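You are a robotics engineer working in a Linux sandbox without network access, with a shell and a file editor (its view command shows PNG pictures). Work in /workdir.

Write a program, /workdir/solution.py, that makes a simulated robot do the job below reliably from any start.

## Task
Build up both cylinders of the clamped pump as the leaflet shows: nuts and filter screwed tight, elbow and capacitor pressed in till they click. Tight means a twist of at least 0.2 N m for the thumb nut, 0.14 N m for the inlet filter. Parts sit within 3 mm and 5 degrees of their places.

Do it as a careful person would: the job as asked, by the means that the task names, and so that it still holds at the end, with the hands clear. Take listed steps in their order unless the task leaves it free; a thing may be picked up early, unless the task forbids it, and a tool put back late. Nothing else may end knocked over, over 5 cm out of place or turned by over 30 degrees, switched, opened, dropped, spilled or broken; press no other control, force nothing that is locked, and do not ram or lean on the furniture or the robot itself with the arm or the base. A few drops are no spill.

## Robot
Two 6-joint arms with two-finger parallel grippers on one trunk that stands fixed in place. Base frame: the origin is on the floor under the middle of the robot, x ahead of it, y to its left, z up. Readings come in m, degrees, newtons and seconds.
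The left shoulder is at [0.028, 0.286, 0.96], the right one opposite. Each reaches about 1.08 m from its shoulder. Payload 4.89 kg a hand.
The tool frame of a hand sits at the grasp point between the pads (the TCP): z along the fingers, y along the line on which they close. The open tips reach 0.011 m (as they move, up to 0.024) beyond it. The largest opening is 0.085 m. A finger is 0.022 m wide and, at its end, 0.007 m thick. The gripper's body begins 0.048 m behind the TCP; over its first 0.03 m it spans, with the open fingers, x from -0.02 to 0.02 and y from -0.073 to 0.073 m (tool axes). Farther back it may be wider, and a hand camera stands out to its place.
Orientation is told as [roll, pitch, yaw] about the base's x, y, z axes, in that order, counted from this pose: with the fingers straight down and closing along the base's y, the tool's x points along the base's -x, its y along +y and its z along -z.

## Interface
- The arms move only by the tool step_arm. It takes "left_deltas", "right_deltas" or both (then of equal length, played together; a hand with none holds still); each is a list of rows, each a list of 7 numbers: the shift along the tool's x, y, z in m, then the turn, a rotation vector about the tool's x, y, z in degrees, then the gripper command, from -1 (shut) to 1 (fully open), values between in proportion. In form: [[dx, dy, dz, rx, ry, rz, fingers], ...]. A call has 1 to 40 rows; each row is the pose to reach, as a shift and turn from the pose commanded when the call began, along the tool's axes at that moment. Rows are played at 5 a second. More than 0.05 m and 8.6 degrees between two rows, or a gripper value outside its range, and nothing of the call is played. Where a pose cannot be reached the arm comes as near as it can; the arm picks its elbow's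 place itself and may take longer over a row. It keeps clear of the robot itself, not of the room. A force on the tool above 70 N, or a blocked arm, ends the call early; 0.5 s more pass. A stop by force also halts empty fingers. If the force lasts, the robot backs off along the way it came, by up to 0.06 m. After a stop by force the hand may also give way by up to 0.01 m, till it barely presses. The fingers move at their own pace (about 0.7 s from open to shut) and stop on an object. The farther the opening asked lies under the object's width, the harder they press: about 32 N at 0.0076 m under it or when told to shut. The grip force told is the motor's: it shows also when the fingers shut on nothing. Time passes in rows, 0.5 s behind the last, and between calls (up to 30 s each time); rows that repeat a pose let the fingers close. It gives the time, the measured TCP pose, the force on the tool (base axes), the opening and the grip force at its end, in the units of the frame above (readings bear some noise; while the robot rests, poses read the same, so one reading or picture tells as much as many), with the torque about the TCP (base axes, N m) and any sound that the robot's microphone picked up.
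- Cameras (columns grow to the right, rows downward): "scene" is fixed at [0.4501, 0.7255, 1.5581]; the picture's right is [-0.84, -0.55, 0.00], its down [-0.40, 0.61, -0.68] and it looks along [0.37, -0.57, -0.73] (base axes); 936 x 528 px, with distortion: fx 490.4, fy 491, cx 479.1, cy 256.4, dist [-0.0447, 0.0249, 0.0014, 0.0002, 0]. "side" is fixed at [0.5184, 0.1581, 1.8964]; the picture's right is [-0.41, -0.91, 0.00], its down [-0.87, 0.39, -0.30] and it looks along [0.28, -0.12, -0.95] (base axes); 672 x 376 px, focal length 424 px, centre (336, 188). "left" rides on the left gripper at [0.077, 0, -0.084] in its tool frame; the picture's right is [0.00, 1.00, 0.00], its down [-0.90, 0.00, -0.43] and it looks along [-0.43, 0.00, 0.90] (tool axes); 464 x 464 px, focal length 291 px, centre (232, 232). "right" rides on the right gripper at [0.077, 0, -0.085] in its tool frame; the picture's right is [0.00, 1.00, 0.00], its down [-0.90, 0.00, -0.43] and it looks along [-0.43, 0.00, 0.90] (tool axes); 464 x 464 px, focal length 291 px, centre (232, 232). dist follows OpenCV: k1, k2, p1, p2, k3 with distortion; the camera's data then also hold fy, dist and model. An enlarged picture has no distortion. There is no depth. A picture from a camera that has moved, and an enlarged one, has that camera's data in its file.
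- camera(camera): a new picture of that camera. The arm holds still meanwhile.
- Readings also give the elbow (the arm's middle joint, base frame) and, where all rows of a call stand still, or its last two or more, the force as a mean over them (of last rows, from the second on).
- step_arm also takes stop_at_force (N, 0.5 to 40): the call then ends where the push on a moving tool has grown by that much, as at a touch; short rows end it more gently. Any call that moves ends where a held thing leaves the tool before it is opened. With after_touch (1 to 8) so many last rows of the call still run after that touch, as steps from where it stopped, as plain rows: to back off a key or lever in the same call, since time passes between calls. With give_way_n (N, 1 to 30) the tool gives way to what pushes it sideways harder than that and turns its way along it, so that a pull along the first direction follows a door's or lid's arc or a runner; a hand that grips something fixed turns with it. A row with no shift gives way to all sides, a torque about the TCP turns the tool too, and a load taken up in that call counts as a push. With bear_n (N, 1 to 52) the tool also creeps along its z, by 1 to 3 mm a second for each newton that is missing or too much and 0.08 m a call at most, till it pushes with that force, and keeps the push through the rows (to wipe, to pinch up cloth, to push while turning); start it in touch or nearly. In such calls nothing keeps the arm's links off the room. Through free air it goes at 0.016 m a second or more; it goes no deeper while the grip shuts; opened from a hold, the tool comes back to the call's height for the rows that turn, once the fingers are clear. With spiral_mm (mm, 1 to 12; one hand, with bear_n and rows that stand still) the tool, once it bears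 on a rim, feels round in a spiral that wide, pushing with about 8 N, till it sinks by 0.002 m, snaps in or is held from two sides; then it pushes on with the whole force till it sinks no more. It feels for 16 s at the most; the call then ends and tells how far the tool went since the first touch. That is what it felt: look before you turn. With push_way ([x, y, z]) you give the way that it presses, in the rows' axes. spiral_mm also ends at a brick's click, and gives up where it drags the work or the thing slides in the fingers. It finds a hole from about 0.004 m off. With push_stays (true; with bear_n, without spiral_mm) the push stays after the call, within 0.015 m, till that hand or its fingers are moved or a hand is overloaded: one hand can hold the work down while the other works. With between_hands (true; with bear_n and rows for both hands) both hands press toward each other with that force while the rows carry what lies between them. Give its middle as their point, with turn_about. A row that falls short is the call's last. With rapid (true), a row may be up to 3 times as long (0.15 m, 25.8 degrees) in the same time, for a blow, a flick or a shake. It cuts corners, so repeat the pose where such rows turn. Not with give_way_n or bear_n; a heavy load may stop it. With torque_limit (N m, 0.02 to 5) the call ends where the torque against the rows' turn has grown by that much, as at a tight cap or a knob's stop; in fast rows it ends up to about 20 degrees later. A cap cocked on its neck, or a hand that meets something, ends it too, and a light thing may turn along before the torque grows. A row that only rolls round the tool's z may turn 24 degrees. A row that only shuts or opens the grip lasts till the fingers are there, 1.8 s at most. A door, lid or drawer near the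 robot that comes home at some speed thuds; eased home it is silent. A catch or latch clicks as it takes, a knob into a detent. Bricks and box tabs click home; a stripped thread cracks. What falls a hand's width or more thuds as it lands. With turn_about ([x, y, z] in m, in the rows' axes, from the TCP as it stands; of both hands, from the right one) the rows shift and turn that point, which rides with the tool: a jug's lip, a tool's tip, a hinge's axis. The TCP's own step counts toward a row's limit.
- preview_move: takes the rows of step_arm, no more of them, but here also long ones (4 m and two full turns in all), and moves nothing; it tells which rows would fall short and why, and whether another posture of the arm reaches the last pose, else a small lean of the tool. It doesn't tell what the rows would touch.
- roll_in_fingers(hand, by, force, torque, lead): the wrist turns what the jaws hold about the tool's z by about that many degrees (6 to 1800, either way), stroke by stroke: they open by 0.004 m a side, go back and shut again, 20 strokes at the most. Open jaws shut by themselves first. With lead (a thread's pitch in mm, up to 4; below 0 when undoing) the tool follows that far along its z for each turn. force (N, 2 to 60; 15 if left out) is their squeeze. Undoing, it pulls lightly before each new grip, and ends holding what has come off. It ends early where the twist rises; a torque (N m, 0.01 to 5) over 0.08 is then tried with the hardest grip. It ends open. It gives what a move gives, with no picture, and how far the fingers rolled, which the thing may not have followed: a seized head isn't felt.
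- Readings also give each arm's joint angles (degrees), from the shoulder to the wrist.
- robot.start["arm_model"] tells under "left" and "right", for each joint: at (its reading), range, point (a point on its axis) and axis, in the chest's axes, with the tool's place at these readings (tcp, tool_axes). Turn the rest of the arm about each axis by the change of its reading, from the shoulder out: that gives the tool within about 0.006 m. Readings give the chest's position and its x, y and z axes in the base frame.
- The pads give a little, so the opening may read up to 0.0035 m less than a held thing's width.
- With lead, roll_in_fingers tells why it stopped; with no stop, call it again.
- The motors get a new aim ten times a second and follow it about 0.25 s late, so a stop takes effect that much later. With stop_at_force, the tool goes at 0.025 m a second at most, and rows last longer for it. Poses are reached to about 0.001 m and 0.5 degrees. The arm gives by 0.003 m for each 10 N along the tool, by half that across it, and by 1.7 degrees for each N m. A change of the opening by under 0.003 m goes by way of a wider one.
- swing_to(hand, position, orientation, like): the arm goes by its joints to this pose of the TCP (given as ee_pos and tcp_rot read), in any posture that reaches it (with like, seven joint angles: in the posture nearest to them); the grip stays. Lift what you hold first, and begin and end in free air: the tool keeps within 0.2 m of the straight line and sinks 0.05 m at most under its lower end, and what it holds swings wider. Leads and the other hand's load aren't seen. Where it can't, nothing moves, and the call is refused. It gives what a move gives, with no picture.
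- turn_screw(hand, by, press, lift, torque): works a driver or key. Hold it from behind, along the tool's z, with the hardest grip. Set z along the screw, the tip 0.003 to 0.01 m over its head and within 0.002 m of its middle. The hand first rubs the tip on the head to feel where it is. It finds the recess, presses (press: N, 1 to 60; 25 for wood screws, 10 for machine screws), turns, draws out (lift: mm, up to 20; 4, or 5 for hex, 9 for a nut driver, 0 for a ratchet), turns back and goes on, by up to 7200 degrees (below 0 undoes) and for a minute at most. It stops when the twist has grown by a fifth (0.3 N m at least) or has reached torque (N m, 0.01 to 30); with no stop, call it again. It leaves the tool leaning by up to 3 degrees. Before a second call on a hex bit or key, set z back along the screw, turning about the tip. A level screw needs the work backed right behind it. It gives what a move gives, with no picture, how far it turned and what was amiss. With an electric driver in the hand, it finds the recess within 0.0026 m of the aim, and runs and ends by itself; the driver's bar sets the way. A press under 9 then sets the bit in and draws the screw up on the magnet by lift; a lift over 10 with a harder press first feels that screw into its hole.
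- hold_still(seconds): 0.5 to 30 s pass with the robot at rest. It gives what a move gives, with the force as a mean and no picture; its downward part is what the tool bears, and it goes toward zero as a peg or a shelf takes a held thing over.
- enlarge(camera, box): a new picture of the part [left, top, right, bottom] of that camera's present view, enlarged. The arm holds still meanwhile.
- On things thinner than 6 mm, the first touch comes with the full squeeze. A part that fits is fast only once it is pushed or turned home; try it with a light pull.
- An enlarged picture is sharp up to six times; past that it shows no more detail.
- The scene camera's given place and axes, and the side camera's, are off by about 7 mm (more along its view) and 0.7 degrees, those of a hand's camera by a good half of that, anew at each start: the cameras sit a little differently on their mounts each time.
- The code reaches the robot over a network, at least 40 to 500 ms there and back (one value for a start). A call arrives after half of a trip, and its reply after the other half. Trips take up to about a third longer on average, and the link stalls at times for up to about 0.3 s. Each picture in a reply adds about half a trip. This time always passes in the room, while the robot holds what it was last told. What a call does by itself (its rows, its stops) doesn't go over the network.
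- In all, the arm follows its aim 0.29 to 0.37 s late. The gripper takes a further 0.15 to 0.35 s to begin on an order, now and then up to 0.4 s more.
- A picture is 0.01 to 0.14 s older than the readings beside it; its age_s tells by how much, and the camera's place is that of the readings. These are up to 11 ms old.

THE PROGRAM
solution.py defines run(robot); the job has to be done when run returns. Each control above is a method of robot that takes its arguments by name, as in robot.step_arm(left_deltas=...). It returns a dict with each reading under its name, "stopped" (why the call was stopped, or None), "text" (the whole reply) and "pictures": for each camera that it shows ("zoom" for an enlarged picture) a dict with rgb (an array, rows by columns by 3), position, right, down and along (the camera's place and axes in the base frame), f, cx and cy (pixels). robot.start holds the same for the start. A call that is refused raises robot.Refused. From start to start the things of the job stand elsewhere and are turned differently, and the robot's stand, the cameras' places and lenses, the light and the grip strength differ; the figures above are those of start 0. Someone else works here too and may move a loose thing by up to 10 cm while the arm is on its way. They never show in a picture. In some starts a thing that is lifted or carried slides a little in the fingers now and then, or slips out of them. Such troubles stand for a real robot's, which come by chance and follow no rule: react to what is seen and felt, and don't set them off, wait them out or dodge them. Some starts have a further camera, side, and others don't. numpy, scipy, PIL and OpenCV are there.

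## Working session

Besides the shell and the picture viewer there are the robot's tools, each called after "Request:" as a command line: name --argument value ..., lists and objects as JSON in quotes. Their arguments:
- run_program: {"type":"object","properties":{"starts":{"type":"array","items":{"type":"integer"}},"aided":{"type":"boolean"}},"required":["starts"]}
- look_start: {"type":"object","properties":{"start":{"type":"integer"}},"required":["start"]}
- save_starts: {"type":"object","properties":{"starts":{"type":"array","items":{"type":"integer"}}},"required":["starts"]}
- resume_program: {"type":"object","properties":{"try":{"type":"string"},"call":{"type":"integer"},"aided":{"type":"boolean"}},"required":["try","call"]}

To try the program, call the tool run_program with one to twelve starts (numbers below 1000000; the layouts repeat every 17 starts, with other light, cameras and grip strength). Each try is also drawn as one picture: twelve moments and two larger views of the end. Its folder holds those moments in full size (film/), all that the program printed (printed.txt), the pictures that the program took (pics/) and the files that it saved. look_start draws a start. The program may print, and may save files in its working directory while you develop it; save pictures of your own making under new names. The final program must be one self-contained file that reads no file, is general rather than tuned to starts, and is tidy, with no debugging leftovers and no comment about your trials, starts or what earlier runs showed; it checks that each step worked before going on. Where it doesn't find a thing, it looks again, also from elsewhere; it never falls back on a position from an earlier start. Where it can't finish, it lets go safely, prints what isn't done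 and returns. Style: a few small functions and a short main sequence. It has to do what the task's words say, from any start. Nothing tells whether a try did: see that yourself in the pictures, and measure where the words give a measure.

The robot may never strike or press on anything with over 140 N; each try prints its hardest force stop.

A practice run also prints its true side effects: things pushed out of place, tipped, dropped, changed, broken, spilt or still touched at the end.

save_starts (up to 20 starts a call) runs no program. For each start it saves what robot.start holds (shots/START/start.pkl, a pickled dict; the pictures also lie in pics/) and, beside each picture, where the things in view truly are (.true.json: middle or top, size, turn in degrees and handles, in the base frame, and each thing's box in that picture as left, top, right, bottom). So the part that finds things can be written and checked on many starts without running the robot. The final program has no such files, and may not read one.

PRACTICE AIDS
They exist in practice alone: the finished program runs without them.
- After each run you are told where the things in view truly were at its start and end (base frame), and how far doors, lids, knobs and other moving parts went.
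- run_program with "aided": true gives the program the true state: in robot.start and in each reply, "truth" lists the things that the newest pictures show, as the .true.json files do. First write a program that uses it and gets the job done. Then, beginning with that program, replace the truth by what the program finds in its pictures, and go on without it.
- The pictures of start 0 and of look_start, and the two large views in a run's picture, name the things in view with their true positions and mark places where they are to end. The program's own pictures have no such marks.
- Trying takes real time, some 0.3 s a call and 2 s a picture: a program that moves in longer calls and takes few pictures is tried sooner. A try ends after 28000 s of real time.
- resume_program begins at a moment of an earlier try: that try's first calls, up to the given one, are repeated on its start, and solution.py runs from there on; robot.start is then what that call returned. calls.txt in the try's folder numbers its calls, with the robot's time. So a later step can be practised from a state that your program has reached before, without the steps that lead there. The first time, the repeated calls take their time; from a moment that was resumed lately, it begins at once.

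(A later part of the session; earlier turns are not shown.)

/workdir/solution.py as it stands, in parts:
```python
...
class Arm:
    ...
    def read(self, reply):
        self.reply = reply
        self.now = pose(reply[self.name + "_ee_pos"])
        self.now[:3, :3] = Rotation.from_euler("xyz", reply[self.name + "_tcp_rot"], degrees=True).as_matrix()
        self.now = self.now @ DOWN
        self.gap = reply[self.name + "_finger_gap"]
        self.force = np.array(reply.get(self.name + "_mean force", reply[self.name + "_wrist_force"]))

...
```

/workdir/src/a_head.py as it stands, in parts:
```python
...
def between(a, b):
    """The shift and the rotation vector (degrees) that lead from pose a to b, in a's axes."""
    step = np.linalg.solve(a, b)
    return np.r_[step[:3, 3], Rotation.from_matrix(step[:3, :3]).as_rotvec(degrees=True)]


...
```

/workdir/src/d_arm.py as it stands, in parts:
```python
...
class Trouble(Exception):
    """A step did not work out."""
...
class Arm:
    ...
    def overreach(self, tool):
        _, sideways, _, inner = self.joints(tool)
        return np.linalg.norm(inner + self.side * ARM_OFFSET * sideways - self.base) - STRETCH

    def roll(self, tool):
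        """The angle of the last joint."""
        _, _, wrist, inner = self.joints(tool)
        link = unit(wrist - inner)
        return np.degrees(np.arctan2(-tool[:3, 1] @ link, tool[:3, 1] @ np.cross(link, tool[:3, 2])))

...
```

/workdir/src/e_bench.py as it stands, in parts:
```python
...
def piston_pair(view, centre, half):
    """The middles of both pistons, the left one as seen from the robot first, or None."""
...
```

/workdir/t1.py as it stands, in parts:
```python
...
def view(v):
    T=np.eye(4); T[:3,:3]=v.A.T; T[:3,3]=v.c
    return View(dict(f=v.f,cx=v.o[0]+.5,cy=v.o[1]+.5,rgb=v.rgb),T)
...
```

```bash
cd /workdir && cat src/c_vision.py
```

```text
# ---------------------------------------------------------------- seeing

class View:
    """A picture with its camera's pose (axes: right, down, along)."""

    def __init__(self, picture, camera):
        self.camera, self.focal = camera, picture["f"]
        self.middle = np.array([picture["cx"], picture["cy"]]) - 0.5
        self.rgb = picture["rgb"]
        self.smooth = cv2.GaussianBlur(self.rgb.astype(np.float32), (0, 0), 0.6)

    def pixels(self, points):
        local = carry(np.linalg.inv(self.camera), points)
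        return self.middle + self.focal * local[..., :2] / np.maximum(local[..., 2:], 1e-6)

    def shows(self, points):
        pixels = self.pixels(points)
        return np.all((pixels > 2) & (pixels < np.array(self.rgb.shape[1::-1]) - 3), axis=-1)

    def grain(self, point):
        """The size of a pixel at this point."""
        return (point - self.camera[:3, 3]) @ self.camera[:3, 2] / self.focal

    def colours(self, points, blur=0.0):
        image = cv2.GaussianBlur(self.smooth, (0, 0), blur) if blur else self.smooth
        return cv2.remap(image, self.pixels(points).astype(np.float32), None, cv2.INTER_LINEAR,
                         borderMode=cv2.BORDER_REPLICATE)

    def cast(self, points, z):
        """Where the rays through these points meet the height z."""
        eye = self.camera[:3, 3]
        return eye + (points - eye) * (z - eye[2]) / (points[..., 2:] - eye[2])


def outline(view, edge, frame):
    """Where an edge shows in a view: its points, and directions across it and the line of sight."""
    turn = frame[:3, :3].T
    points, normals = carry(frame, edge.points), edge.normals @ turn
    tangents = getattr(edge, "tangents", np.cross(UP, edge.normals)) @ turn
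    sight = points - view.camera[:3, 3]
    near = np.sum(sight * normals, axis=1) < 0
    points = points - np.outer(near, edge.wall * frame[:3, 2])
    across = unit(np.cross(tangents, sight))
    across *= np.sign(np.sum(across * normals, axis=1, keepdims=True))
    keep = near | (not edge.near_only)
    return (points + edge.bulge * across)[keep], across[keep]


def find_edge(view, edge, frame, reach):
    """Looks across an edge for the step in its tint. Gives the points, the directions,
    how far out the step lies, and how clear it is (0 to 1)."""
    points, across = outline(view, edge, frame)
    step = max(view.grain(frame[:3, 3]) / 2, reach / 20)
    count = int(np.ceil(reach / step)) + 3
    offsets = np.arange(-count, count + 1) * step
    colours = view.colours(points[:, None] + across[:, None] * offsets[:, None])
    level = colours @ np.array(edge.tint) / (colours.mean(axis=(1, 2))[:, None] + 20)
    slope = level[:, :-4] + level[:, 1:-3] - level[:, 3:-1] - level[:, 4:]
    offsets = offsets[2:-2]
    peak = (slope[:, 1:-1] >= slope[:, :-2]) & (slope[:, 1:-1] > slope[:, 2:])
    best = 1 + np.argmax(peak * slope[:, 1:-1] / (1 + (offsets[1:-1] / reach) ** 2), axis=1)
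    rows = np.arange(len(points))
    before, at, after = (slope[rows, best + k] for k in (-1, 0, 1))
    shift = offsets[best] + step * np.clip((after - before) / (2 * (2 * at - before - after) + 1e-9), -0.5, 0.5)
    clear = np.clip((at - 0.04) / 0.1, 0, 1) * peak[rows, best - 1] * view.shows(points)
    return points, across, shift, clear


def fit(view, edges, start, play, reach):
    """Fits a thing's pose to its edges. `play` tells how far it may lie from the start, as three
    lengths and three angles in its own axes. Gives the pose and the share of each edge that is seen."""
    frame, grain = start, view.grain(start[:3, 3])
    fine = max(0.4 * MM, 1.2 * grain)
    for span in np.r_[np.geomspace(max(reach, fine), fine, 6), fine]:
        found = [find_edge(view, edge, frame, span) for edge in edges]
        points, across, shift, clear = map(np.concatenate, zip(*found))
        local, normal = carry(np.linalg.inv(frame), points), across @ frame[:3, :3]
        slopes = np.c_[normal, np.radians(np.cross(local, normal))]
        stiffness, change = np.diag(np.asarray(play, float) ** -2), np.zeros(6)
        for _ in range(4):
            weights = clear / (1 + ((shift - slopes @ change) / (0.3 * span)) ** 2) / span ** 2
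            change = np.linalg.solve(slopes.T @ (slopes * weights[:, None]) + stiffness,
                                     slopes.T @ (weights * shift) - stiffness @ between(start, frame))
        frame = frame @ pose(change[:3], change[3:])
    found = [find_edge(view, edge, frame, 2 * fine) for edge in edges]
    return frame, np.array([np.mean(clear * (abs(shift) < fine)) for _, _, shift, clear in found])


def search(view, edges, centre, half, turns, most):
    """Slides an upright thing's edges over a square round `centre`, the height of which is that of
    the thing's foot. Gives the likeliest poses and the size of the steps."""
    top = centre[2] + edges[0].points[:, 2].mean()
    size = max(np.linalg.norm(edge.points[:, :2], axis=1).max() for edge in edges)
    cell = min(max(size / 16, 1 * MM), 2.5 * MM)
    ticks = np.arange(-int(half / cell), int(half / cell) + 1) * cell
    grid = np.stack(np.meshgrid(centre[0] + ticks, centre[1] + ticks, top), axis=-1)[:, :, 0]
    image = view.colours(grid, blur=0.55 * cell / view.grain(centre))
    shade = (cv2.blur(image.mean(axis=2), (5, 5)) + 20) / np.maximum(view.shows(grid), 1e-3)
    slopes = []
    for edge in edges:
        slope = np.array(np.gradient(image @ np.float32(edge.tint))[::-1]) / shade
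        slopes.append(np.float32(slope / (np.hypot(*slope) + 0.05)))
    rim = int((size + 25 * MM) / cell)
    yaws = np.arange(0, turns, np.degrees(1.6 * cell / size)) if turns else [0]
    scores = np.zeros((len(yaws),) + grid.shape[:2], np.float32)
    for score, yaw in zip(scores, yaws):
        for edge, slope in zip(edges, slopes):
            points, across = outline(view, edge, pose(centre) @ spun(yaw))
            cells = np.clip(np.round((view.cast(points, top) - centre)[:, :2] / cell).astype(int), -rim, rim) + rim
            normals = unit(view.cast(points + MM * across, top) - view.cast(points, top))
            for axis in (0, 1):
                kernel = np.zeros((2 * rim + 1,) * 2, np.float32)
                np.add.at(kernel, (cells[:, 1], cells[:, 0]), -normals[:, axis] / len(points))
                score += cv2.filter2D(slope[axis], -1, kernel, borderType=cv2.BORDER_CONSTANT)
    best = scores.max(axis=0) / len(edges)
    rows, columns = np.nonzero((best == ndimage.maximum_filter(best, 9)) & (best > 0.15))
    order = np.argsort(-best[rows, columns])[:most]
    return [pose((*grid[r, c, :2], centre[2])) @ spun(yaws[scores[:, r, c].argmax()])
            for r, c in zip(rows[order], columns[order])], cell


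def camera_of(picture):
    frame = pose(picture["position"])
    frame[:3, :3] = Rotation.from_matrix(np.c_[picture["right"], picture["down"], picture["along"]]).as_matrix()
    return frame


def sightings(view, edges, centre, half, turns, most):
    """The upright things with these edges round `centre`, as (grade, pose), the best first."""
    starts, cell = search(view, edges, centre, half, turns, most)
    play = (0.01, 0.01, 0.002, 0.01, 0.01, 10 if turns else 0.01)
    fits = [fit(view, edges, start, play, 2 * cell) for start in starts]
    return sorted(((grade(seen), frame) for frame, seen in fits), key=lambda found: -found[0])


def grade(seen):
    return (seen.mean() + seen.min()) / 2
```

```bash
cd /workdir && cat src/d_arm.py src/e_bench.py src/z_dev.py src/x_run.py
```

```text
# ---------------------------------------------------------------- the arms

class Trouble(Exception):
    """A step did not work out."""


WRIST, WRIST_LINK, ARM_OFFSET, STRETCH = 0.242, 0.1, 0.134, 0.806
WIDEST = 0.085
SIGHT = np.array([0.0, -np.sin(np.radians(15)), np.cos(np.radians(15))])    # clear of the fingers in the picture


def tip_reach(opening):
    """How far the finger tips reach beyond the TCP."""
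    return 0.024 - 0.058 + np.sqrt(0.058 ** 2 - (opening / 2 - 0.0055) ** 2)


def lean_and_spin(tool):
    """Splits a tool's orientation into its lean from straight down and its turn about the vertical."""
    axis = np.cross(-UP, tool[:3, 2])
    lean = unit(axis) * np.degrees(np.arctan2(np.linalg.norm(axis), -tool[2, 2]))
    return lean, yaw_of(pose(turn=-lean) @ tool @ DOWN)


class Arm:
    def __init__(self, robot, name):
        self.robot, self.name = robot, name
        self.side = 1 if name == "left" else -1
        self.base = np.add(robot.start["chest position"], robot.start["arm_model"][name]["point"][0])
        self.read(robot.start)
        self.aim, self.landings = self.now.copy(), 1
        self.opening = WIDEST
        picture = robot.start["pictures"][name]
        self.mount = np.linalg.solve(self.now, camera_of(picture))
        self.focal, self.size = picture["f"], picture["rgb"].shape[0]

    def read(self, reply):
        self.reply = reply
        self.now = pose(reply[self.name + "_ee_pos"])
        self.now[:3, :3] = Rotation.from_euler("xyz", reply[self.name + "_tcp_rot"], degrees=True).as_matrix()
        self.now = self.now @ DOWN
        self.gap = reply[self.name + "_finger_gap"]
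        self.force = np.array(reply.get(self.name + "_mean force", reply[self.name + "_wrist_force"]))

    def joints(self, tool):
        """For a tool pose: the arm's pan, its sideways axis, and the two middles of its wrist."""
        wrist = tool[:3, 3] - WRIST * tool[:3, 2]
        x, y, _ = wrist - self.base
        pan = np.arctan2(y, x) + self.side * np.arcsin(min(1.0, ARM_OFFSET / np.hypot(x, y)))
        sideways = np.array([-np.sin(pan), np.cos(pan), 0.0])
        return np.degrees(pan), sideways, wrist, wrist - WRIST_LINK * unit(np.cross(tool[:3, 2], sideways))

    def overreach(self, tool):
        _, sideways, _, inner = self.joints(tool)
        return np.linalg.norm(inner + self.side * ARM_OFFSET * sideways - self.base) - STRETCH

    def roll(self, tool):
        """The angle of the last joint."""
        _, _, wrist, inner = self.joints(tool)
        link = unit(wrist - inner)
        return np.degrees(np.arctan2(-tool[:3, 1] @ link, tool[:3, 1] @ np.cross(link, tool[:3, 2])))

    def reaches(self, tool):
        return self.overreach(tool) < 0 and abs(self.roll(tool)) < 166

    def drawn_in(self, tool):
        """The pose, drawn toward the shoulder as far as it has to be."""
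        while self.overreach(tool) > 0:
            tool = pose(unit((self.base - tool[:3, 3]) * (1, 1, 0)) * 0.005) @ tool
        return tool

    def path(self, start, goal, stride):
        """Poses on the straight way, turning the way that the last joint allows."""
        ends = []
        for tool in (start, goal):
            lean, spin = lean_and_spin(tool)
            about = self.joints(tool)[0] + self.roll(tool)
            ends.append(np.r_[tool[:3, 3], lean, about + wrapped(spin - about)])
        change = ends[1] - ends[0]
        turn = np.linalg.norm(change[3:6]) + abs(change[6])
        count = int(max(np.linalg.norm(change[:3]) / stride, turn / 8)) + 1
        return [pose(at[:3], at[3:6]) @ spun(at[6]) @ DOWN for at in np.linspace(*ends, count + 1)[1:]]

    def play(self, poses, **options):
        """Plays poses as rows. Gives why the robot stopped, or None."""
        for first in range(0, len(poses), 21):
            batch = poses[first:first + 21]
            fingers = 2 * self.opening / WIDEST - 1
            rows = [[*between(self.aim, tool).tolist(), fingers] for tool in batch]
            self.read(self.robot.step_arm(**{self.name + "_deltas": rows}, **options))
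            moved = np.linalg.norm(batch[-1][:3, 3] - self.aim[:3, 3]) > 0.01
            self.aim = batch[-1]
            if self.reply["stopped"] or "bear_n" in options:
                self.aim, self.landings = self.now.copy(), 1
                return self.reply["stopped"]
            if moved and np.linalg.norm(self.force) < 3:
                self.learn_aim()
        return None

    def learn_aim(self):
        """Rows count from the commanded pose, which a stop changes. Each free landing tells a little of it."""
        miss = between(self.aim, self.now)
        if np.linalg.norm(miss[:3]) < 0.004 and np.linalg.norm(miss[3:]) < 2:
            self.landings += 1
            self.aim = self.aim @ pose(miss[:3] / self.landings, miss[3:] / self.landings)

    def move(self, *goals, stride=0.045, **options):
        poses = []
        for start, goal in zip((self.aim,) + goals, goals):
            poses += self.path(start, goal, stride)
        return self.play(poses, **options)

    def grip(self, opening):
        self.opening = min(opening, WIDEST)
        return self.play([self.aim])

    def look(self, point, half):
        """An enlarged view of the place within `half` of a point."""
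        camera = self.now @ self.mount
        x, y, depth = carry(np.linalg.inv(camera), point)
        reach = float(np.clip(self.focal * half / depth, self.size / 12, self.size / 2 - 1))
        middle = np.clip(self.size / 2 + self.focal * np.array([x, y]) / depth, reach, self.size - reach)
        box = np.r_[middle - reach, middle + reach].tolist()
        return View(self.robot.enlarge(camera=self.name, box=box)["pictures"]["zoom"], camera)

    def facing(self, point, distance, slant, spin):
        """The tool pose from which the camera sees a point, its line of sight slanting away from the shoulder."""
        outward = unit((point - self.base) * (1, 1, 0))
        sight = outward * np.sin(np.radians(slant)) - UP * np.cos(np.radians(slant))
        tool = spun(np.degrees(np.arctan2(outward[1], outward[0])) + spin) @ DOWN
        tool[:3, :3] = Rotation.align_vectors(sight, (tool @ self.mount)[:3, :3] @ SIGHT)[0].as_matrix() @ tool[:3, :3]
        return pose(point - distance * sight - (tool @ self.mount)[:3, 3]) @ tool

    def steepest_view(self, point, distance, spins, least_slant=0):
        """The steepest view in reach with one of these spins, as (slant, tool pose)."""
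        for slant in range(least_slant, 61, 5):
            for spin in spins:
                tool = self.facing(point, distance, slant, spin)
                if self.reaches(tool):
                    return slant, tool
        return 90, None


# ---------------------------------------------------------------- the bench

USUAL_BENCH = 0.72          # only where the search for the pump begins
PISTON = 151 * MM
CYLINDER = 66 * MM
CUP = np.array([-68, 0, 73]) * MM
CELL = 2 * MM


@dataclass(eq=False)
class Part:
    name: str
    frame: np.ndarray
    grade: float
    fitted: bool = False


class Bench:
    """What is known of the room, and the arms that work in it."""

    def __init__(self, robot):
        self.robot = robot
        self.arms = [Arm(robot, "left"), Arm(robot, "right")]
        self.busy = list(self.arms)
        self.pump = None
        self.parts = []
        self.ticks = np.arange(-0.75, 0.75, CELL)
        self.green = np.zeros((len(self.ticks),) * 2, bool)

    @property
    def top(self):
        return USUAL_BENCH if self.pump is None else self.pump[2, 3]

    def travel(self, arm, goal, over=0.0):
        """Takes an arm to a pose over everything on the bench, with the other arm out of the way."""
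        for other in [other for other in self.busy if other is not arm]:
            self.busy.remove(other)
            self.hop(other, pose(other.base + (0.42, 0.2 * other.side, 0.14)) @ DOWN, 0.0)
        self.busy = [arm]
        self.hop(arm, goal, over)

    def hop(self, arm, goal, over):
        level = self.top + 0.29 + over
        ways = [arm.drawn_in(raised(end, level - end[2, 3])) for end in (arm.aim, goal) if end[2, 3] < level]
        stopped = arm.move(*ways, goal)
        if stopped or np.linalg.norm(between(goal, arm.now)[:3]) > 0.006:
            raise Trouble(f"the {arm.name} arm did not arrive: {stopped}")

    def look_at(self, point, distance, half, spins=(0, 50, -50, 100, -100, 150, -150), least_slant=0):
        """A view of a place, by the hand that sees it most steeply."""
        views = [(*arm.steepest_view(point, distance, spins, least_slant), arm) for arm in self.arms]
        slant, tool, arm = min(views, key=lambda view: view[0] + 12 * (view[2] not in self.busy))
        if tool is None:
            raise Trouble("a place is out of sight")
        self.travel(arm, tool)
        return arm.look(point, half)

    def on_pump(self, x, y, z=0.0):
        return carry(self.pump, (x, y, z))


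def orange_places(pictures):
    """The middles of the largest orange patches at bench height, where the pump's base may be."""
    grid = np.stack(np.meshgrid(np.arange(0.1, 1.3, 0.01), np.arange(-1.1, 1.1, 0.01), USUAL_BENCH), -1)[:, :, 0]
    votes = np.zeros(grid.shape[:2])
    for picture in pictures.values():
        view = View(picture, camera_of(picture))
        hue, saturation, _ = cv2.split(cv2.cvtColor(view.colours(grid) / 255, cv2.COLOR_RGB2HSV))
        votes += view.shows(grid) & (abs(hue - 22) < 9) & (saturation > 0.4)
    votes = ndimage.gaussian_filter(np.minimum(votes, 1.5), 8)
    peaks = (votes == ndimage.maximum_filter(votes, 25)) & (votes > 0.02)
    return grid[peaks][np.argsort(-votes[peaks])]


def piston_pair(view, centre, half):
    """The middles of both pistons, the left one as seen from the robot first, or None."""
    found = [frame[:3, 3] for mark, frame in sightings(view, EDGES["piston"], centre, half, 0, 4) if mark > 0.4]
    for a in found:
        for b in found:
            if abs(np.linalg.norm(a - b) - 2 * CYLINDER) < 0.012 and np.cross(a, a - b)[2] > 0:
                return a, b
    return None


def pump_frame(left, right):
    return pose((left + right) / 2 - PISTON * UP) @ spun(np.degrees(np.arctan2(right[0] - left[0], left[1] - right[1])))


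def find_pump(bench):
    for distance, slant in ((0.33, 0), (0.4, 25)):
        for place in orange_places(bench.robot.start["pictures"])[:3]:
            view = bench.look_at(place + PISTON * UP, distance, 0.145, least_slant=slant)
            for rise in (0, 0.025, -0.025, 0.05, -0.05):
                pair = piston_pair(view, place + (PISTON + rise) * UP, 0.15)
                if pair:
                    bench.pump = pump_frame(*pair)
                    return
    raise Trouble("the pump was not found")


def calibrate(bench, arm):
    """Looks at the pistons from several sides and solves for the camera's mount and the pump's pose."""
    centre, seen = bench.on_pump(0, 0, PISTON), []
    pistons = np.array([[0, CYLINDER, PISTON], [0, -CYLINDER, PISTON]])

    def misses(guess):
        mount = arm.mount @ pose(guess[:3], guess[3:6])
        places = carry(bench.pump @ pose(guess[6:9], (0, 0, guess[9])), pistons)
        sideways = [np.cross(carry(np.linalg.inv(tool @ mount), places), rays) for tool, rays in seen]
        return np.r_[np.ravel(sideways) / MM, guess[:3] / 0.05, guess[3:6] / 5]

    for spin, distance, slant in ((-110, 0.24, 0), (-45, 0.26, 30), (0, 0.38, 0), (45, 0.24, 15), (120, 0.24, 0),
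                                  (80, 0.3, 25), (0, 0.26, 10), (-80, 0.33, 20)):
        tools = (arm.steepest_view(centre, distance + more, (spin,), slant)[1] for more in (0, 0.08, 0.16, 0.24))
        tool = next((tool for tool in tools if tool is not None), None)
        if tool is None:
            continue
        bench.travel(arm, tool)
        view = arm.look(centre, 0.1)
        pair = piston_pair(view, centre, 0.11)
        if pair:
            seen.append((arm.now, unit(carry(np.linalg.inv(view.camera), pair))))
        if len(seen) >= 5:
            result = least_squares(misses, np.zeros(10), loss="soft_l1", f_scale=0.2, x_scale="jac")
            note("calibrate", arm.name, len(seen), "rms", result.fun.std(), "max", abs(result.fun).max(), result.x * [1e3, 1e3, 1e3, 1, 1, 1, 1e3, 1e3, 1e3, 1])
            if abs(result.fun).max() < 0.6 or len(seen) > 6:
                arm.mount = arm.mount @ pose(result.x[:3], result.x[3:6])
                arm.pump = bench.pump @ pose(result.x[6:9], (0, 0, result.x[9]))
                return
    raise Trouble(f"the {arm.name} camera could not be calibrated")


STATIONS = [(-0.11, 0.42), (-0.11, 0.14), (0.19, 0.42), (0.19, 0.14), (0.19, -0.14), (0.19, -0.42), (-0.11, -0.42), (-0.11, -0.14)]


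def survey(bench):
    for x, y in STATIONS:
        centre = bench.on_pump(x, y)
        view = bench.look_at(centre, 0.47, 0.2)
        keep(view, "survey", centre=centre, pump=bench.pump)


import pickle, os
_K = [0]
def note(*a):
    print(*[np.round(x, 4).tolist() if isinstance(x, (np.ndarray, float)) else x for x in a], flush=True)
def keep(view, tag, **more):
    _K[0] += 1
    os.makedirs("views", exist_ok=True)
    ok, png = cv2.imencode(".png", view.rgb)
    pickle.dump(dict(png=png, camera=view.camera, f=view.focal, middle=view.middle, tag=tag, **more), open("views/%03d_%s.pkl" % (_K[0], tag.replace(" ", "_")), "wb"))
def run(robot):
    bench = Bench(robot)
    note("orange", orange_places(robot.start["pictures"]))
    find_pump(bench)
    note("pump", bench.pump[:3, 3], yaw_of(bench.pump))
    for arm in sorted(bench.arms, key=lambda arm: arm not in bench.busy):
        calibrate(bench, arm)
        note("pump", arm.name, arm.pump[:3, 3], yaw_of(arm.pump), arm.reply["clock"])
    bench.pump = min(bench.arms, key=lambda arm: np.linalg.norm(arm.base - bench.pump[:3, 3])).pump
    survey(bench)
```

```bash
cd /workdir && cat > build.sh <<'E'
#!/bin/bash
cd /workdir
cat src/[a-w]_*.py src/z_dev.py src/x_run.py > solution.py
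python -c "import ast;ast.parse(open('solution.py').read())" && wc -l solution.py
E
chmod +x build.sh && ./build.sh && cat tv.py sheet.py && ls runs
```

```text
624 solution.py
import numpy as np, cv2, pickle, sys, time, importlib.util
def load_src(*names):
    g={}
    exec(''.join(open('/workdir/src/'+n).read() for n in names), g); return g
def draw(g, view, items, scale=1):
    im=cv2.resize(view.rgb,None,fx=scale,fy=scale,interpolation=cv2.INTER_CUBIC)
    for label,edges,frame in items:
        for e in edges:
            pts,_=g['outline'](view,e,frame)
            for u in (view.pixels(pts)+0.5)*scale-0.5: cv2.circle(im,(int(u[0]*16),int(u[1]*16)),14,(255,0,255),-1,cv2.LINE_AA,4)
        u=view.pixels(frame[:3,3])*scale
        if label: cv2.putText(im,label,(int(np.clip(u[0]-60,0,im.shape[1]-200)),int(np.clip(u[1]-20,12,im.shape[0]-5))),0,0.45,(255,255,0),1,cv2.LINE_AA)
    return im
def tile(ims,cols,out,scale=1):
    ims=list(ims)
    while len(ims)%cols: ims.append(ims[0]*0)
    im=np.vstack([np.hstack(ims[i:i+cols]) for i in range(0,len(ims),cols)])[...,::-1]
    if scale!=1: im=cv2.resize(im,None,fx=scale,fy=scale,interpolation=cv2.INTER_AREA)
    cv2.imwrite(out,im)
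import sys
from PIL import Image, ImageDraw
def sheet(files, out, cols, scale=1.0):
    ims=[Image.open(f).convert('RGB') for f in files]
    w=int(max(i.width for i in ims)*scale); h=int(max(i.height for i in ims)*scale)
    rows=(len(ims)+cols-1)//cols
    W=Image.new('RGB',(w*cols,h*rows))
    for k,(i,f) in enumerate(zip(ims,files)):
        i=i.resize((int(i.width*scale),int(i.height*scale)),Image.LANCZOS)
        ImageDraw.Draw(i).text((2,2),f.split('/')[-1],fill=(255,255,0))
        W.paste(i,(w*(k%cols),h*(k//cols)))
    W.save(out)
if __name__=='__main__':
    sheet(sys.argv[4:], sys.argv[1], int(sys.argv[2]), float(sys.argv[3]))
002_start0
003_start0
004_start0
005_start0
006_start0
007_start0
007_start20
```

Request:
run_program --starts '[0,1,2,3,4,5]' --aided true

```text
start 0: the program ran to its end; ended at 108 s after 48 calls; force stops 0; side effects: none; picture: runs/008_start0/film.png
truly, at the start (base frame, m): short sleeve middle [0.718, 0.278, 0.737], turned 160.0 degrees; ported valve plate middle [0.621, 0.337, 0.73], turned 6.0 degrees; valve reed middle [0.874, 0.313, 0.742], turned -82.0 degrees; reed keeper middle [0.881, 0.266, 0.744], turned -82.0 degrees; head gasket middle [0.863, 0.384, 0.742], turned -82.0 degrees; inlet head middle [0.674, 0.474, 0.733], turned -38.0 degrees; short sleeve middle [0.896, -0.046, 0.737], turned -1.0 degrees; ported valve plate middle [0.702, -0.238, 0.73], turned -103.0 degrees; valve reed middle [0.889, -0.286, 0.742], turned -92.0 degrees; reed keeper middle [0.89, -0.238, 0.744], turned -92.0 degrees; head gasket middle [0.886, -0.358, 0.742], turned -92.0 degrees; outlet head middle [0.76, -0.449, 0.733], turned 22.0 degrees; cross pipe middle [1.065, -0.234, 0.74], turned -114.0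 degrees; thumb nut middle [0.68, 0.192, 0.726], turned 63.0 degrees; thumb nut middle [0.905, 0.092, 0.726], turned -86.0 degrees; thumb nut middle [0.62, 0.007, 0.726], turned -75.0 degrees
truly, at the end (base frame, m): short sleeve middle [0.718, 0.278, 0.737], turned 160.0 degrees; ported valve plate middle [0.621, 0.337, 0.73], turned 6.0 degrees; valve reed middle [0.874, 0.313, 0.742], turned -82.0 degrees; reed keeper middle [0.881, 0.266, 0.744], turned -82.0 degrees; head gasket middle [0.863, 0.384, 0.742], turned -82.0 degrees; inlet head middle [0.674, 0.474, 0.733], turned -38.0 degrees; short sleeve middle [0.896, -0.046, 0.737], turned -1.0 degrees; ported valve plate middle [0.702, -0.238, 0.73], turned -103.0 degrees; valve reed middle [0.889, -0.286, 0.742], turned -92.0 degrees; reed keeper middle [0.89, -0.238, 0.744], turned -92.0 degrees; head gasket middle [0.886, -0.358, 0.742], turned -92.0 degrees; outlet head middle [0.76, -0.449, 0.733], turned 22.0 degrees; cross pipe middle [1.065, -0.234, 0.74], turned -114.0 degrees; thumb nut middle [0.68, 0.192, 0.726], turned 63.0 degrees; thumb nut middle [0.905, 0.092, 0.726], turned -86.0 degrees; thumb nut middle [0.62, 0.007, 0.726], turned -75.0 degrees
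orange [[0.74, 0.01, 0.72], [1.14, 0.16, 0.72], [1.09, -0.24, 0.72]]
pump [0.7839, 0.0017, 0.7172] 0.128
calibrate left 5 rms 0.169 max 0.6334 [-3.263, 1.2407, -4.7143, -0.0093, -0.4081, -0.3286, 6.4329, -1.8873, 1.7699, 0.1415]
calibrate left 6 rms 0.178 max 0.7677 [-3.2874, 1.1981, -4.9504, -0.0415, -0.3131, -0.5848, 6.4891, -1.8315, 2.0959, 0.4092]
calibrate left 7 rms 0.2003 max 0.6462 [-3.6639, 1.2879, -5.2112, -0.0447, -0.2606, -0.5534, 6.4649, -1.7517, 2.2934, 0.3668]
pump left [0.7904, -0.0001, 0.7194] 0.4947 36.5
calibrate right 5 rms 0.1032 max 0.2932 [-3.9021, -1.37, -10.3752, -0.359, 0.2305, 0.5397, 5.9939, -1.6491, 3.6727, -0.1895]
pump right [0.7899, 0.0, 0.7208] -0.0615 61.6

start 1: the program ran to its end; ended at 109 s after 47 calls; force stops 0; side effects: none; picture: runs/008_start1/film.png
truly, at the start (base frame, m): short sleeve middle [0.947, 0.301, 0.737], turned 165.0 degrees; ported valve plate middle [0.647, 0.641, 0.73], turned 139.0 degrees; valve reed middle [0.852, 0.602, 0.742], turned -89.0 degrees; reed keeper middle [0.853, 0.554, 0.744], turned -89.0 degrees; head gasket middle [0.85, 0.674, 0.742], turned -89.0 degrees; inlet head middle [0.596, 0.476, 0.733], turned -65.0 degrees; short sleeve middle [0.919, 0.199, 0.737], turned -174.0 degrees; ported valve plate middle [0.678, 0.089, 0.73], turned -69.0 degrees; valve reed middle [0.838, 0.009, 0.742], turned -91.0 degrees; reed keeper middle [0.839, 0.057, 0.744], turned -91.0 degrees; head gasket middle [0.837, -0.062, 0.742], turned -91.0 degrees; outlet head middle [0.63, -0.136, 0.733], turned 180.0 degrees; cross pipe middle [0.647, 0.202, 0.74], turned -39.0 degrees; thumb nut middle [0.738, 0.691, 0.726], turned 11.0 degrees; thumb nut middle [0.549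, 0.375, 0.726], turned -154.0 degrees; thumb nut middle [0.688, 0.513, 0.726], turned 132.0 degrees
truly, at the end (base frame, m): short sleeve middle [0.947, 0.301, 0.737], turned 165.0 degrees; ported valve plate middle [0.647, 0.641, 0.73], turned 139.0 degrees; valve reed middle [0.852, 0.602, 0.742], turned -89.0 degrees; reed keeper middle [0.853, 0.554, 0.744], turned -89.0 degrees; head gasket middle [0.85, 0.674, 0.742], turned -89.0 degrees; inlet head middle [0.596, 0.476, 0.733], turned -65.0 degrees; short sleeve middle [0.919, 0.199, 0.737], turned -174.0 degrees; ported valve plate middle [0.678, 0.089, 0.73], turned -69.0 degrees; valve reed middle [0.838, 0.009, 0.742], turned -91.0 degrees; reed keeper middle [0.839, 0.057, 0.744], turned -91.0 degrees; head gasket middle [0.837, -0.062, 0.742], turned -91.0 degrees; outlet head middle [0.63, -0.136, 0.733], turned 180.0 degrees; cross pipe middle [0.647, 0.202, 0.74], turned -39.0 degrees; thumb nut middle [0.738, 0.691, 0.726], turned 11.0 degrees; thumb nut middle [0.549, 0.375, 0.726], turned -154.0 degrees; thumb nut middle [0.688, 0.513, 0.726], turned 132.0 degrees
orange [[0.71, 0.28, 0.72], [1.07, 0.48, 0.72]]
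pump [0.7422, 0.3012, 0.7197] 0.028
calibrate left 5 rms 0.1647 max 0.6437 [-2.3027, -1.8172, -3.4429, -0.1018, 0.0551, -0.1267, -2.2115, -1.4259, 1.2833, 0.1439]
calibrate left 6 rms 0.1856 max 0.7802 [-2.2437, -1.6616, -3.6863, -0.106, -0.0074, 0.0735, -2.2309, -1.493, 1.5547, -0.0602]
calibrate left 7 rms 0.1674 max 0.5868 [-2.38, -2.2981, -3.4506, -0.2038, -0.0123, 0.1924, -2.1041, -1.4705, 1.2786, -0.1883]
pump left [0.7401, 0.2998, 0.721] -0.1603 39.1
calibrate right 5 rms 0.0878 max 0.2331 [1.8999, 0.7713, -4.2295, 0.1452, 0.0662, 0.5786, -2.3866, -1.6026, 1.0858, -0.4035]
pump right [0.7398, 0.2996, 0.7208] -0.3755 65.0

start 2: the program ran to its end; ended at 85 s after 44 calls; force stops 0; side effects: none; picture: runs/008_start2/film.png
truly, at the start (base frame, m): short sleeve middle [0.755, -0.006, 0.737], turned -122.0 degrees; ported valve plate middle [0.637, -0.034, 0.73], turned -85.0 degrees; valve reed middle [0.881, 0.051, 0.742], turned -86.0 degrees; reed keeper middle [0.884, 0.003, 0.744], turned -86.0 degrees; head gasket middle [0.876, 0.122, 0.742], turned -86.0 degrees; inlet head middle [0.663, 0.141, 0.733], turned -98.0 degrees; short sleeve middle [0.671, -0.448, 0.737], turned 40.0 degrees; ported valve plate middle [0.659, -0.579, 0.73], turned 29.0 degrees; valve reed middle [0.866, -0.548, 0.742], turned -86.0 degrees; reed keeper middle [0.862, -0.5, 0.744], turned -86.0 degrees; head gasket middle [0.871, -0.62, 0.742], turned -86.0 degrees; outlet head middle [0.725, -0.693, 0.733], turned -123.0 degrees; cross pipe middle [0.92, -0.172, 0.74], turned 65.0 degrees; thumb nut middle [0.655, -0.118, 0.726], turned 106.0 degrees; thumb nut middle [0.645, -0.327, 0.726], turned -95.0 degrees; thumb nut middle [0.962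, -0.293, 0.726], turned 4.0 degrees
truly, at the end (base frame, m): short sleeve middle [0.755, -0.006, 0.737], turned -122.0 degrees; ported valve plate middle [0.637, -0.034, 0.73], turned -85.0 degrees; valve reed middle [0.881, 0.051, 0.742], turned -86.0 degrees; reed keeper middle [0.884, 0.003, 0.744], turned -86.0 degrees; head gasket middle [0.876, 0.122, 0.742], turned -86.0 degrees; inlet head middle [0.663, 0.141, 0.733], turned -98.0 degrees; short sleeve middle [0.671, -0.448, 0.737], turned 40.0 degrees; ported valve plate middle [0.659, -0.579, 0.73], turned 29.0 degrees; valve reed middle [0.866, -0.548, 0.742], turned -86.0 degrees; reed keeper middle [0.862, -0.5, 0.744], turned -86.0 degrees; head gasket middle [0.871, -0.62, 0.742], turned -86.0 degrees; outlet head middle [0.725, -0.693, 0.733], turned -123.0 degrees; cross pipe middle [0.92, -0.172, 0.74], turned 65.0 degrees; thumb nut middle [0.655, -0.118, 0.726], turned 106.0 degrees; thumb nut middle [0.645, -0.327, 0.726], turned -95.0 degrees; thumb nut middle [0.962, -0.293, 0.726], turned 4.0 degrees
orange [[0.76, -0.23, 0.72], [1.1, -0.12, 0.72]]
pump [0.7877, -0.2529, 0.7229] -0.2177
calibrate right 5 rms 0.0899 max 0.225 [-0.329, 3.2636, 4.7643, 0.1863, 0.0901, -0.7191, 2.2395, 2.9767, -2.5582, 0.7984]
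pump right [0.7899, -0.2499, 0.7204] 0.5807 25.3
calibrate left 5 rms 0.0857 max 0.2657 [-0.4025, -0.0862, -2.9756, -0.1428, 0.3635, -1.3285, 2.0088, 3.2089, -1.713, 1.5935]
pump left [0.7897, -0.2497, 0.7212] 1.3757 48.9

start 3: the program ran to its end; ended at 89 s after 45 calls; force stops 0; side effects: none; picture: runs/008_start3/film.png
truly, at the start (base frame, m): short sleeve middle [0.64, -0.093, 0.737], turned -121.0 degrees; ported valve plate middle [0.814, 0.451, 0.73], turned 50.0 degrees; valve reed middle [0.854, 0.226, 0.742], turned -85.0 degrees; reed keeper middle [0.858, 0.179, 0.744], turned -85.0 degrees; head gasket middle [0.848, 0.298, 0.742], turned -85.0 degrees; inlet head middle [0.693, 0.426, 0.733], turned -63.0 degrees; short sleeve middle [0.99, -0.131, 0.737], turned 174.0 degrees; ported valve plate middle [0.741, -0.279, 0.73], turned -156.0 degrees; valve reed middle [0.875, -0.338, 0.742], turned -90.0 degrees; reed keeper middle [0.875, -0.29, 0.744], turned -90.0 degrees; head gasket middle [0.875, -0.41, 0.742], turned -90.0 degrees; outlet head middle [0.69, -0.45, 0.733], turned -39.0 degrees; cross pipe middle [1.048, -0.413, 0.74], turned -117.0 degrees; thumb nut middle [0.649, 0.047, 0.726], turned 131.0 degrees; thumb nut middle [0.628, 0.263, 0.726], turned -155.0 degrees; thumb nut middle [0.646, -0.358, 0.726], turned -105.0 degrees
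truly, at the end (base frame, m): short sleeve middle [0.64, -0.093, 0.737], turned -121.0 degrees; ported valve plate middle [0.814, 0.451, 0.73], turned 50.0 degrees; valve reed middle [0.854, 0.226, 0.742], turned -85.0 degrees; reed keeper middle [0.858, 0.179, 0.744], turned -85.0 degrees; head gasket middle [0.848, 0.298, 0.742], turned -85.0 degrees; inlet head middle [0.693, 0.426, 0.733], turned -63.0 degrees; short sleeve middle [0.99, -0.131, 0.737], turned 174.0 degrees; ported valve plate middle [0.741, -0.279, 0.73], turned -156.0 degrees; valve reed middle [0.875, -0.338, 0.742], turned -90.0 degrees; reed keeper middle [0.875, -0.29, 0.744], turned -90.0 degrees; head gasket middle [0.875, -0.41, 0.742], turned -90.0 degrees; outlet head middle [0.69, -0.45, 0.733], turned -39.0 degrees; cross pipe middle [1.048, -0.413, 0.74], turned -117.0 degrees; thumb nut middle [0.649, 0.047, 0.726], turned 131.0 degrees; thumb nut middle [0.628, 0.263, 0.726], turned -155.0 degrees; thumb nut middle [0.646, -0.358, 0.726], turned -105.0 degrees
orange [[0.76, -0.08, 0.72], [1.1, 0.09, 0.72], [1.08, -0.41, 0.72], [1.29, 0.77, 0.72]]
pump [0.7928, -0.0482, 0.7204] 0.4526
calibrate left 5 rms 0.0685 max 0.1701 [3.0832, -0.6991, -1.1181, -0.1642, 0.1997, -0.5139, -2.7613, -1.7485, 0.2199, 0.5813]
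pump left [0.7901, -0.05, 0.7206] 1.0339 26.6
calibrate right 5 rms 0.0773 max 0.2473 [3.9303, -3.6382, -2.6296, -0.3859, -0.3018, 0.4279, -2.9197, -1.773, 0.2517, -0.8525]
pump right [0.7899, -0.05, 0.7207] -0.3999 46.9

start 4: the program crashed; ended at 28 s after 15 calls; force stops 0; side effects: none; picture: runs/008_start4/film.png
truly, at the start (base frame, m): short sleeve middle [0.631, 0.079, 0.737], turned -151.0 degrees; ported valve plate middle [0.716, 0.173, 0.73], turned 73.0 degrees; valve reed middle [0.894, 0.244, 0.742], turned -88.0 degrees; reed keeper middle [0.896, 0.196, 0.744], turned -88.0 degrees; head gasket middle [0.891, 0.316, 0.742], turned -88.0 degrees; inlet head middle [0.681, 0.425, 0.733], turned 29.0 degrees; short sleeve middle [0.724, -0.242, 0.737], turned -119.0 degrees; ported valve plate middle [0.658, -0.349, 0.73], turned -178.0 degrees; valve reed middle [0.875, -0.338, 0.742], turned -90.0 degrees; reed keeper middle [0.875, -0.29, 0.744], turned -90.0 degrees; head gasket middle [0.875, -0.41, 0.742], turned -90.0 degrees; outlet head middle [0.678, -0.489, 0.733], turned 14.0 degrees; cross pipe middle [1.035, -0.227, 0.74], turned 89.0 degrees; thumb nut middle [0.751, 0.307, 0.726], turned -63.0 degrees; thumb nut middle [0.667, -0.072, 0.726], turned 161.0 degrees; thumb nut middle [0.64, -0.01, 0.726], turned 31.0 degrees
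truly, at the end (base frame, m): short sleeve middle [0.631, 0.079, 0.737], turned -151.0 degrees; ported valve plate middle [0.716, 0.173, 0.73], turned 73.0 degrees; valve reed middle [0.894, 0.244, 0.742], turned -88.0 degrees; reed keeper middle [0.896, 0.196, 0.744], turned -88.0 degrees; head gasket middle [0.891, 0.316, 0.742], turned -88.0 degrees; inlet head middle [0.681, 0.425, 0.733], turned 29.0 degrees; short sleeve middle [0.724, -0.242, 0.737], turned -119.0 degrees; ported valve plate middle [0.658, -0.349, 0.73], turned -178.0 degrees; valve reed middle [0.875, -0.338, 0.742], turned -90.0 degrees; reed keeper middle [0.875, -0.29, 0.744], turned -90.0 degrees; head gasket middle [0.875, -0.41, 0.742], turned -90.0 degrees; outlet head middle [0.678, -0.489, 0.733], turned 14.0 degrees; cross pipe middle [1.035, -0.227, 0.74], turned 89.0 degrees; thumb nut middle [0.751, 0.307, 0.726], turned -63.0 degrees; thumb nut middle [0.667, -0.072, 0.726], turned 161.0 degrees; thumb nut middle [0.64, -0.01, 0.726], turned 31.0 degrees
orange [[0.75, -0.05, 0.72], [1.14, 0.08, 0.72]]
pump [0.7948, -0.0511, 0.722] -0.5182
calibrate left 5 rms 0.0673 max 0.1616 [-2.0762, 4.1889, 3.4884, 0.3617, -0.0848, -0.5264, -5.0065, 0.665, -1.7804, 0.4809]
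pump left [0.7898, -0.0504, 0.7202] -0.0372 19.7
Traceback (most recent call last):
  File "solution.py", line 621, in run
    calibrate(bench, arm)
    ~~~~~~~~~^^^^^^^^^^^^
  File "solution.py", line 581, in calibrate
    bench.travel(arm, tool)
    ~~~~~~~~~~~~^^^^^^^^^^^
  File "solution.py", line 503, in travel
    self.hop(arm, goal, over)
    ~~~~~~~~^^^^^^^^^^^^^^^^^
  File "solution.py", line 510, in hop
    raise Trouble(f"the {arm.name} arm did not arrive: {stopped}")
<run_path>.Trouble: the right arm did not arrive: None

start 5: the program ran to its end; ended at 87 s after 45 calls; force stops 0; side effects: none; picture: runs/008_start5/film.png
truly, at the start (base frame, m): short sleeve middle [0.738, 0.336, 0.737], turned -67.0 degrees; ported valve plate middle [0.64, -0.022, 0.73], turned 174.0 degrees; valve reed middle [0.86, 0.2, 0.742], turned -97.0 degrees; reed keeper middle [0.854, 0.153, 0.744], turned -97.0 degrees; head gasket middle [0.868, 0.272, 0.742], turned -97.0 degrees; inlet head middle [0.711, 0.096, 0.733], turned -29.0 degrees; short sleeve middle [0.689, -0.273, 0.737], turned 31.0 degrees; ported valve plate middle [0.732, -0.564, 0.73], turned -80.0 degrees; valve reed middle [0.875, -0.388, 0.742], turned -90.0 degrees; reed keeper middle [0.875, -0.34, 0.744], turned -90.0 degrees; head gasket middle [0.875, -0.46, 0.742], turned -90.0 degrees; outlet head middle [0.695, -0.382, 0.733], turned -7.0 degrees; cross pipe middle [0.783, -0.423, 0.74], turned 82.0 degrees; thumb nut middle [0.893, 0.021, 0.726], turned -169.0 degrees; thumb nut middle [0.666, -0.143, 0.726], turned -178.0 degrees; thumb nut middle [0.983, -0.065, 0.726], turned 126.0 degrees
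truly, at the end (base frame, m): short sleeve middle [0.738, 0.336, 0.737], turned -67.0 degrees; ported valve plate middle [0.64, -0.022, 0.73], turned 174.0 degrees; valve reed middle [0.86, 0.2, 0.742], turned -97.0 degrees; reed keeper middle [0.854, 0.153, 0.744], turned -97.0 degrees; head gasket middle [0.868, 0.272, 0.742], turned -97.0 degrees; inlet head middle [0.711, 0.096, 0.733], turned -29.0 degrees; short sleeve middle [0.689, -0.273, 0.737], turned 31.0 degrees; ported valve plate middle [0.732, -0.564, 0.73], turned -80.0 degrees; valve reed middle [0.875, -0.388, 0.742], turned -90.0 degrees; reed keeper middle [0.875, -0.34, 0.744], turned -90.0 degrees; head gasket middle [0.875, -0.46, 0.742], turned -90.0 degrees; outlet head middle [0.695, -0.382, 0.733], turned -7.0 degrees; cross pipe middle [0.783, -0.423, 0.74], turned 82.0 degrees; thumb nut middle [0.893, 0.021, 0.726], turned -169.0 degrees; thumb nut middle [0.666, -0.143, 0.726], turned -178.0 degrees; thumb nut middle [0.983, -0.065, 0.726], turned 126.0 degrees
orange [[0.76, -0.1, 0.72], [1.11, 0.11, 0.72]]
pump [0.7893, -0.0978, 0.7205] 0.053
calibrate left 5 rms 0.0886 max 0.1896 [-3.0214, -3.0938, -0.8034, -0.1123, 0.7888, -0.7408, 0.7728, -2.7682, 0.0921, 0.996]
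pump left [0.7901, -0.1005, 0.7206] 1.0491 26.8
calibrate right 5 rms 0.1256 max 0.3657 [2.8719, -0.7012, 4.5811, 0.3396, 0.1621, 0.3699, 0.7497, -2.6126, -0.1631, -0.0171]
pump right [0.79, -0.1004, 0.7203] 0.0359 46.2
```

View /workdir/runs/008_start4/film.png

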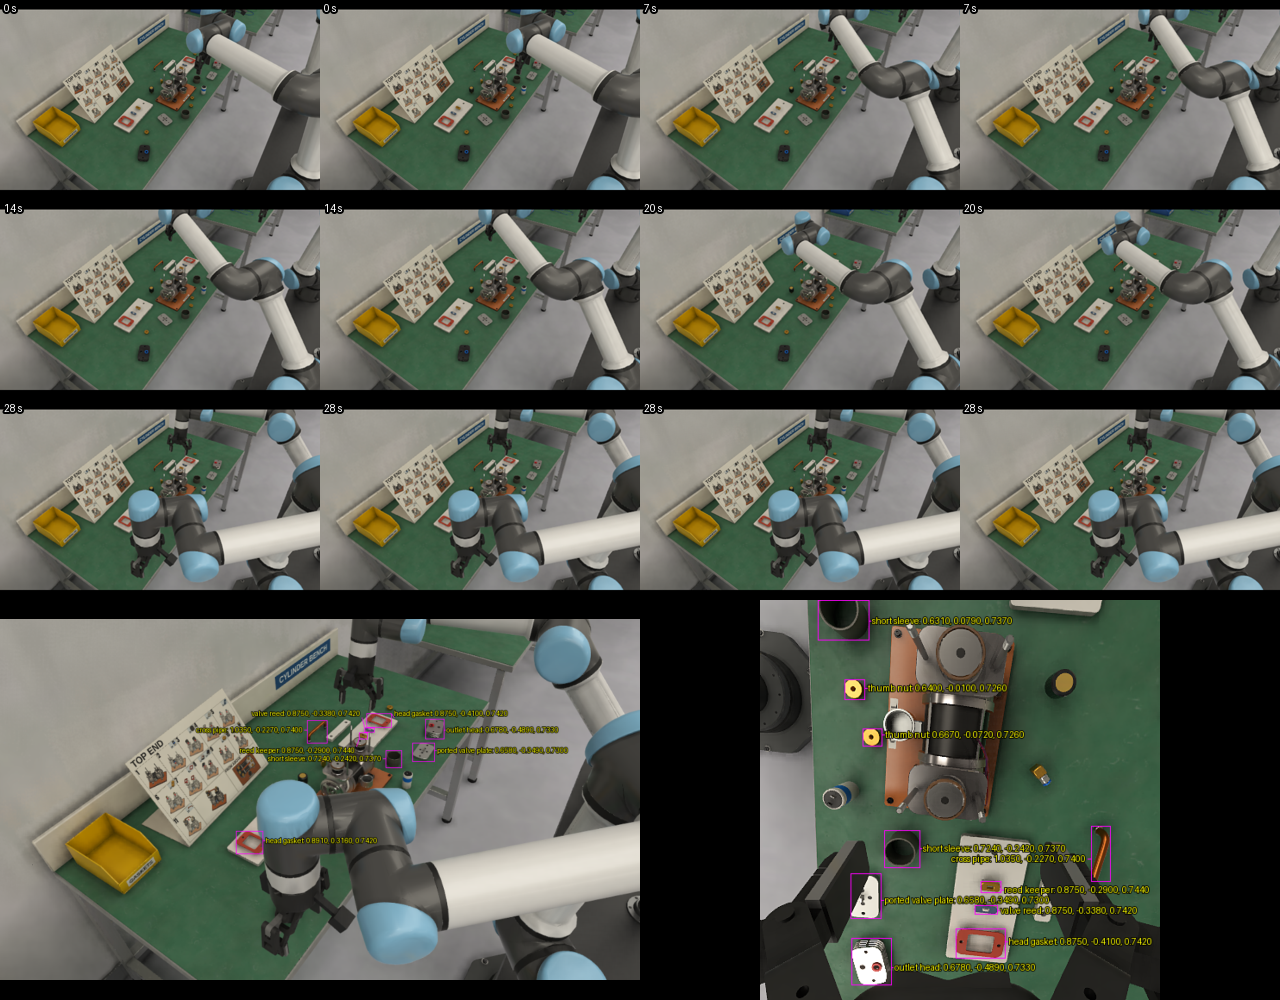

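```bash
cd /workdir && cat > src/z_dev.py <<'E'
import pickle, os, time
_K = [0]
_LOG = open("log.txt", "a")
def _fmt(a):
    return " ".join(str(np.round(x, 4).tolist()) if isinstance(x, (np.ndarray, float)) else str(x) for x in a)
def note(*a):
    _LOG.write("# " + _fmt(a) + "\n"); _LOG.flush()
def keep(view, tag, **more):
    _K[0] += 1
    os.makedirs("views", exist_ok=True)
    ok, png = cv2.imencode(".png", view.rgb)
    note("view", _K[0], tag)
    pickle.dump(dict(png=png, camera=view.camera, f=view.focal, middle=view.middle, tag=tag, **more), open("views/%03d_%s.pkl" % (_K[0], tag.replace(" ", "_")), "wb"))
class Logged:
    def __init__(self, robot):
        self._r, self.start, self.Refused, self._n = robot, robot.start, robot.Refused, 0
        self.truth = robot.start.get("truth")
    def __getattr__(self, name):
        def call(**given):
            reply = getattr(self._r, name)(**given)
            self._n += 1
            self.truth = reply.get("truth", self.truth)
            short = {k: (f"{len(v)} rows, last {np.round(v[-1], 4).tolist()}" if k.endswith("deltas") else v) for k, v in given.items()}
            hand = given.get("hand") or given.get("camera") or next((k[:-7] for k in given if k.endswith("deltas")), "left")
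            other = "right" if hand == "left" else "left"
            lines = [l for l in reply["text"].split("\n") if l.strip() and not l.startswith((other + "_", "chest", hand + "_elbow", "truth"))]
            _LOG.write(f"[{self._n}] {name} {short}\n" + ("" if name == "enlarge" else "    " + " | ".join(l.replace(hand + "_", "") for l in lines)[:1200] + "\n")); _LOG.flush()
            return reply
        return call
E
sed -i 's/    bench = Bench(robot)/    robot = Logged(robot)\n    bench = Bench(robot)/' src/x_run.py
python - <<'E'
import re
s=open('/workdir/src/e_bench.py').read()
s=s.replace("        pair = piston_pair(view, centre, 0.11)\n","        keep(view, 'calibrate', tool=arm.now, hand=arm.name, pump=bench.pump, mount=arm.mount)\n        pair = piston_pair(view, centre, 0.11)\n")
s=s.replace("            raise Trouble(f\"the {arm.name} arm did not arrive","            note('goal', goal[:3, 3], arm.overreach(goal), arm.roll(goal), between(goal, arm.now))\n            raise Trouble(f\"the {arm.name} arm did not arrive")
open('/workdir/src/e_bench.py','w').write(s)
E
./build.sh
```

```text
647 solution.py
```

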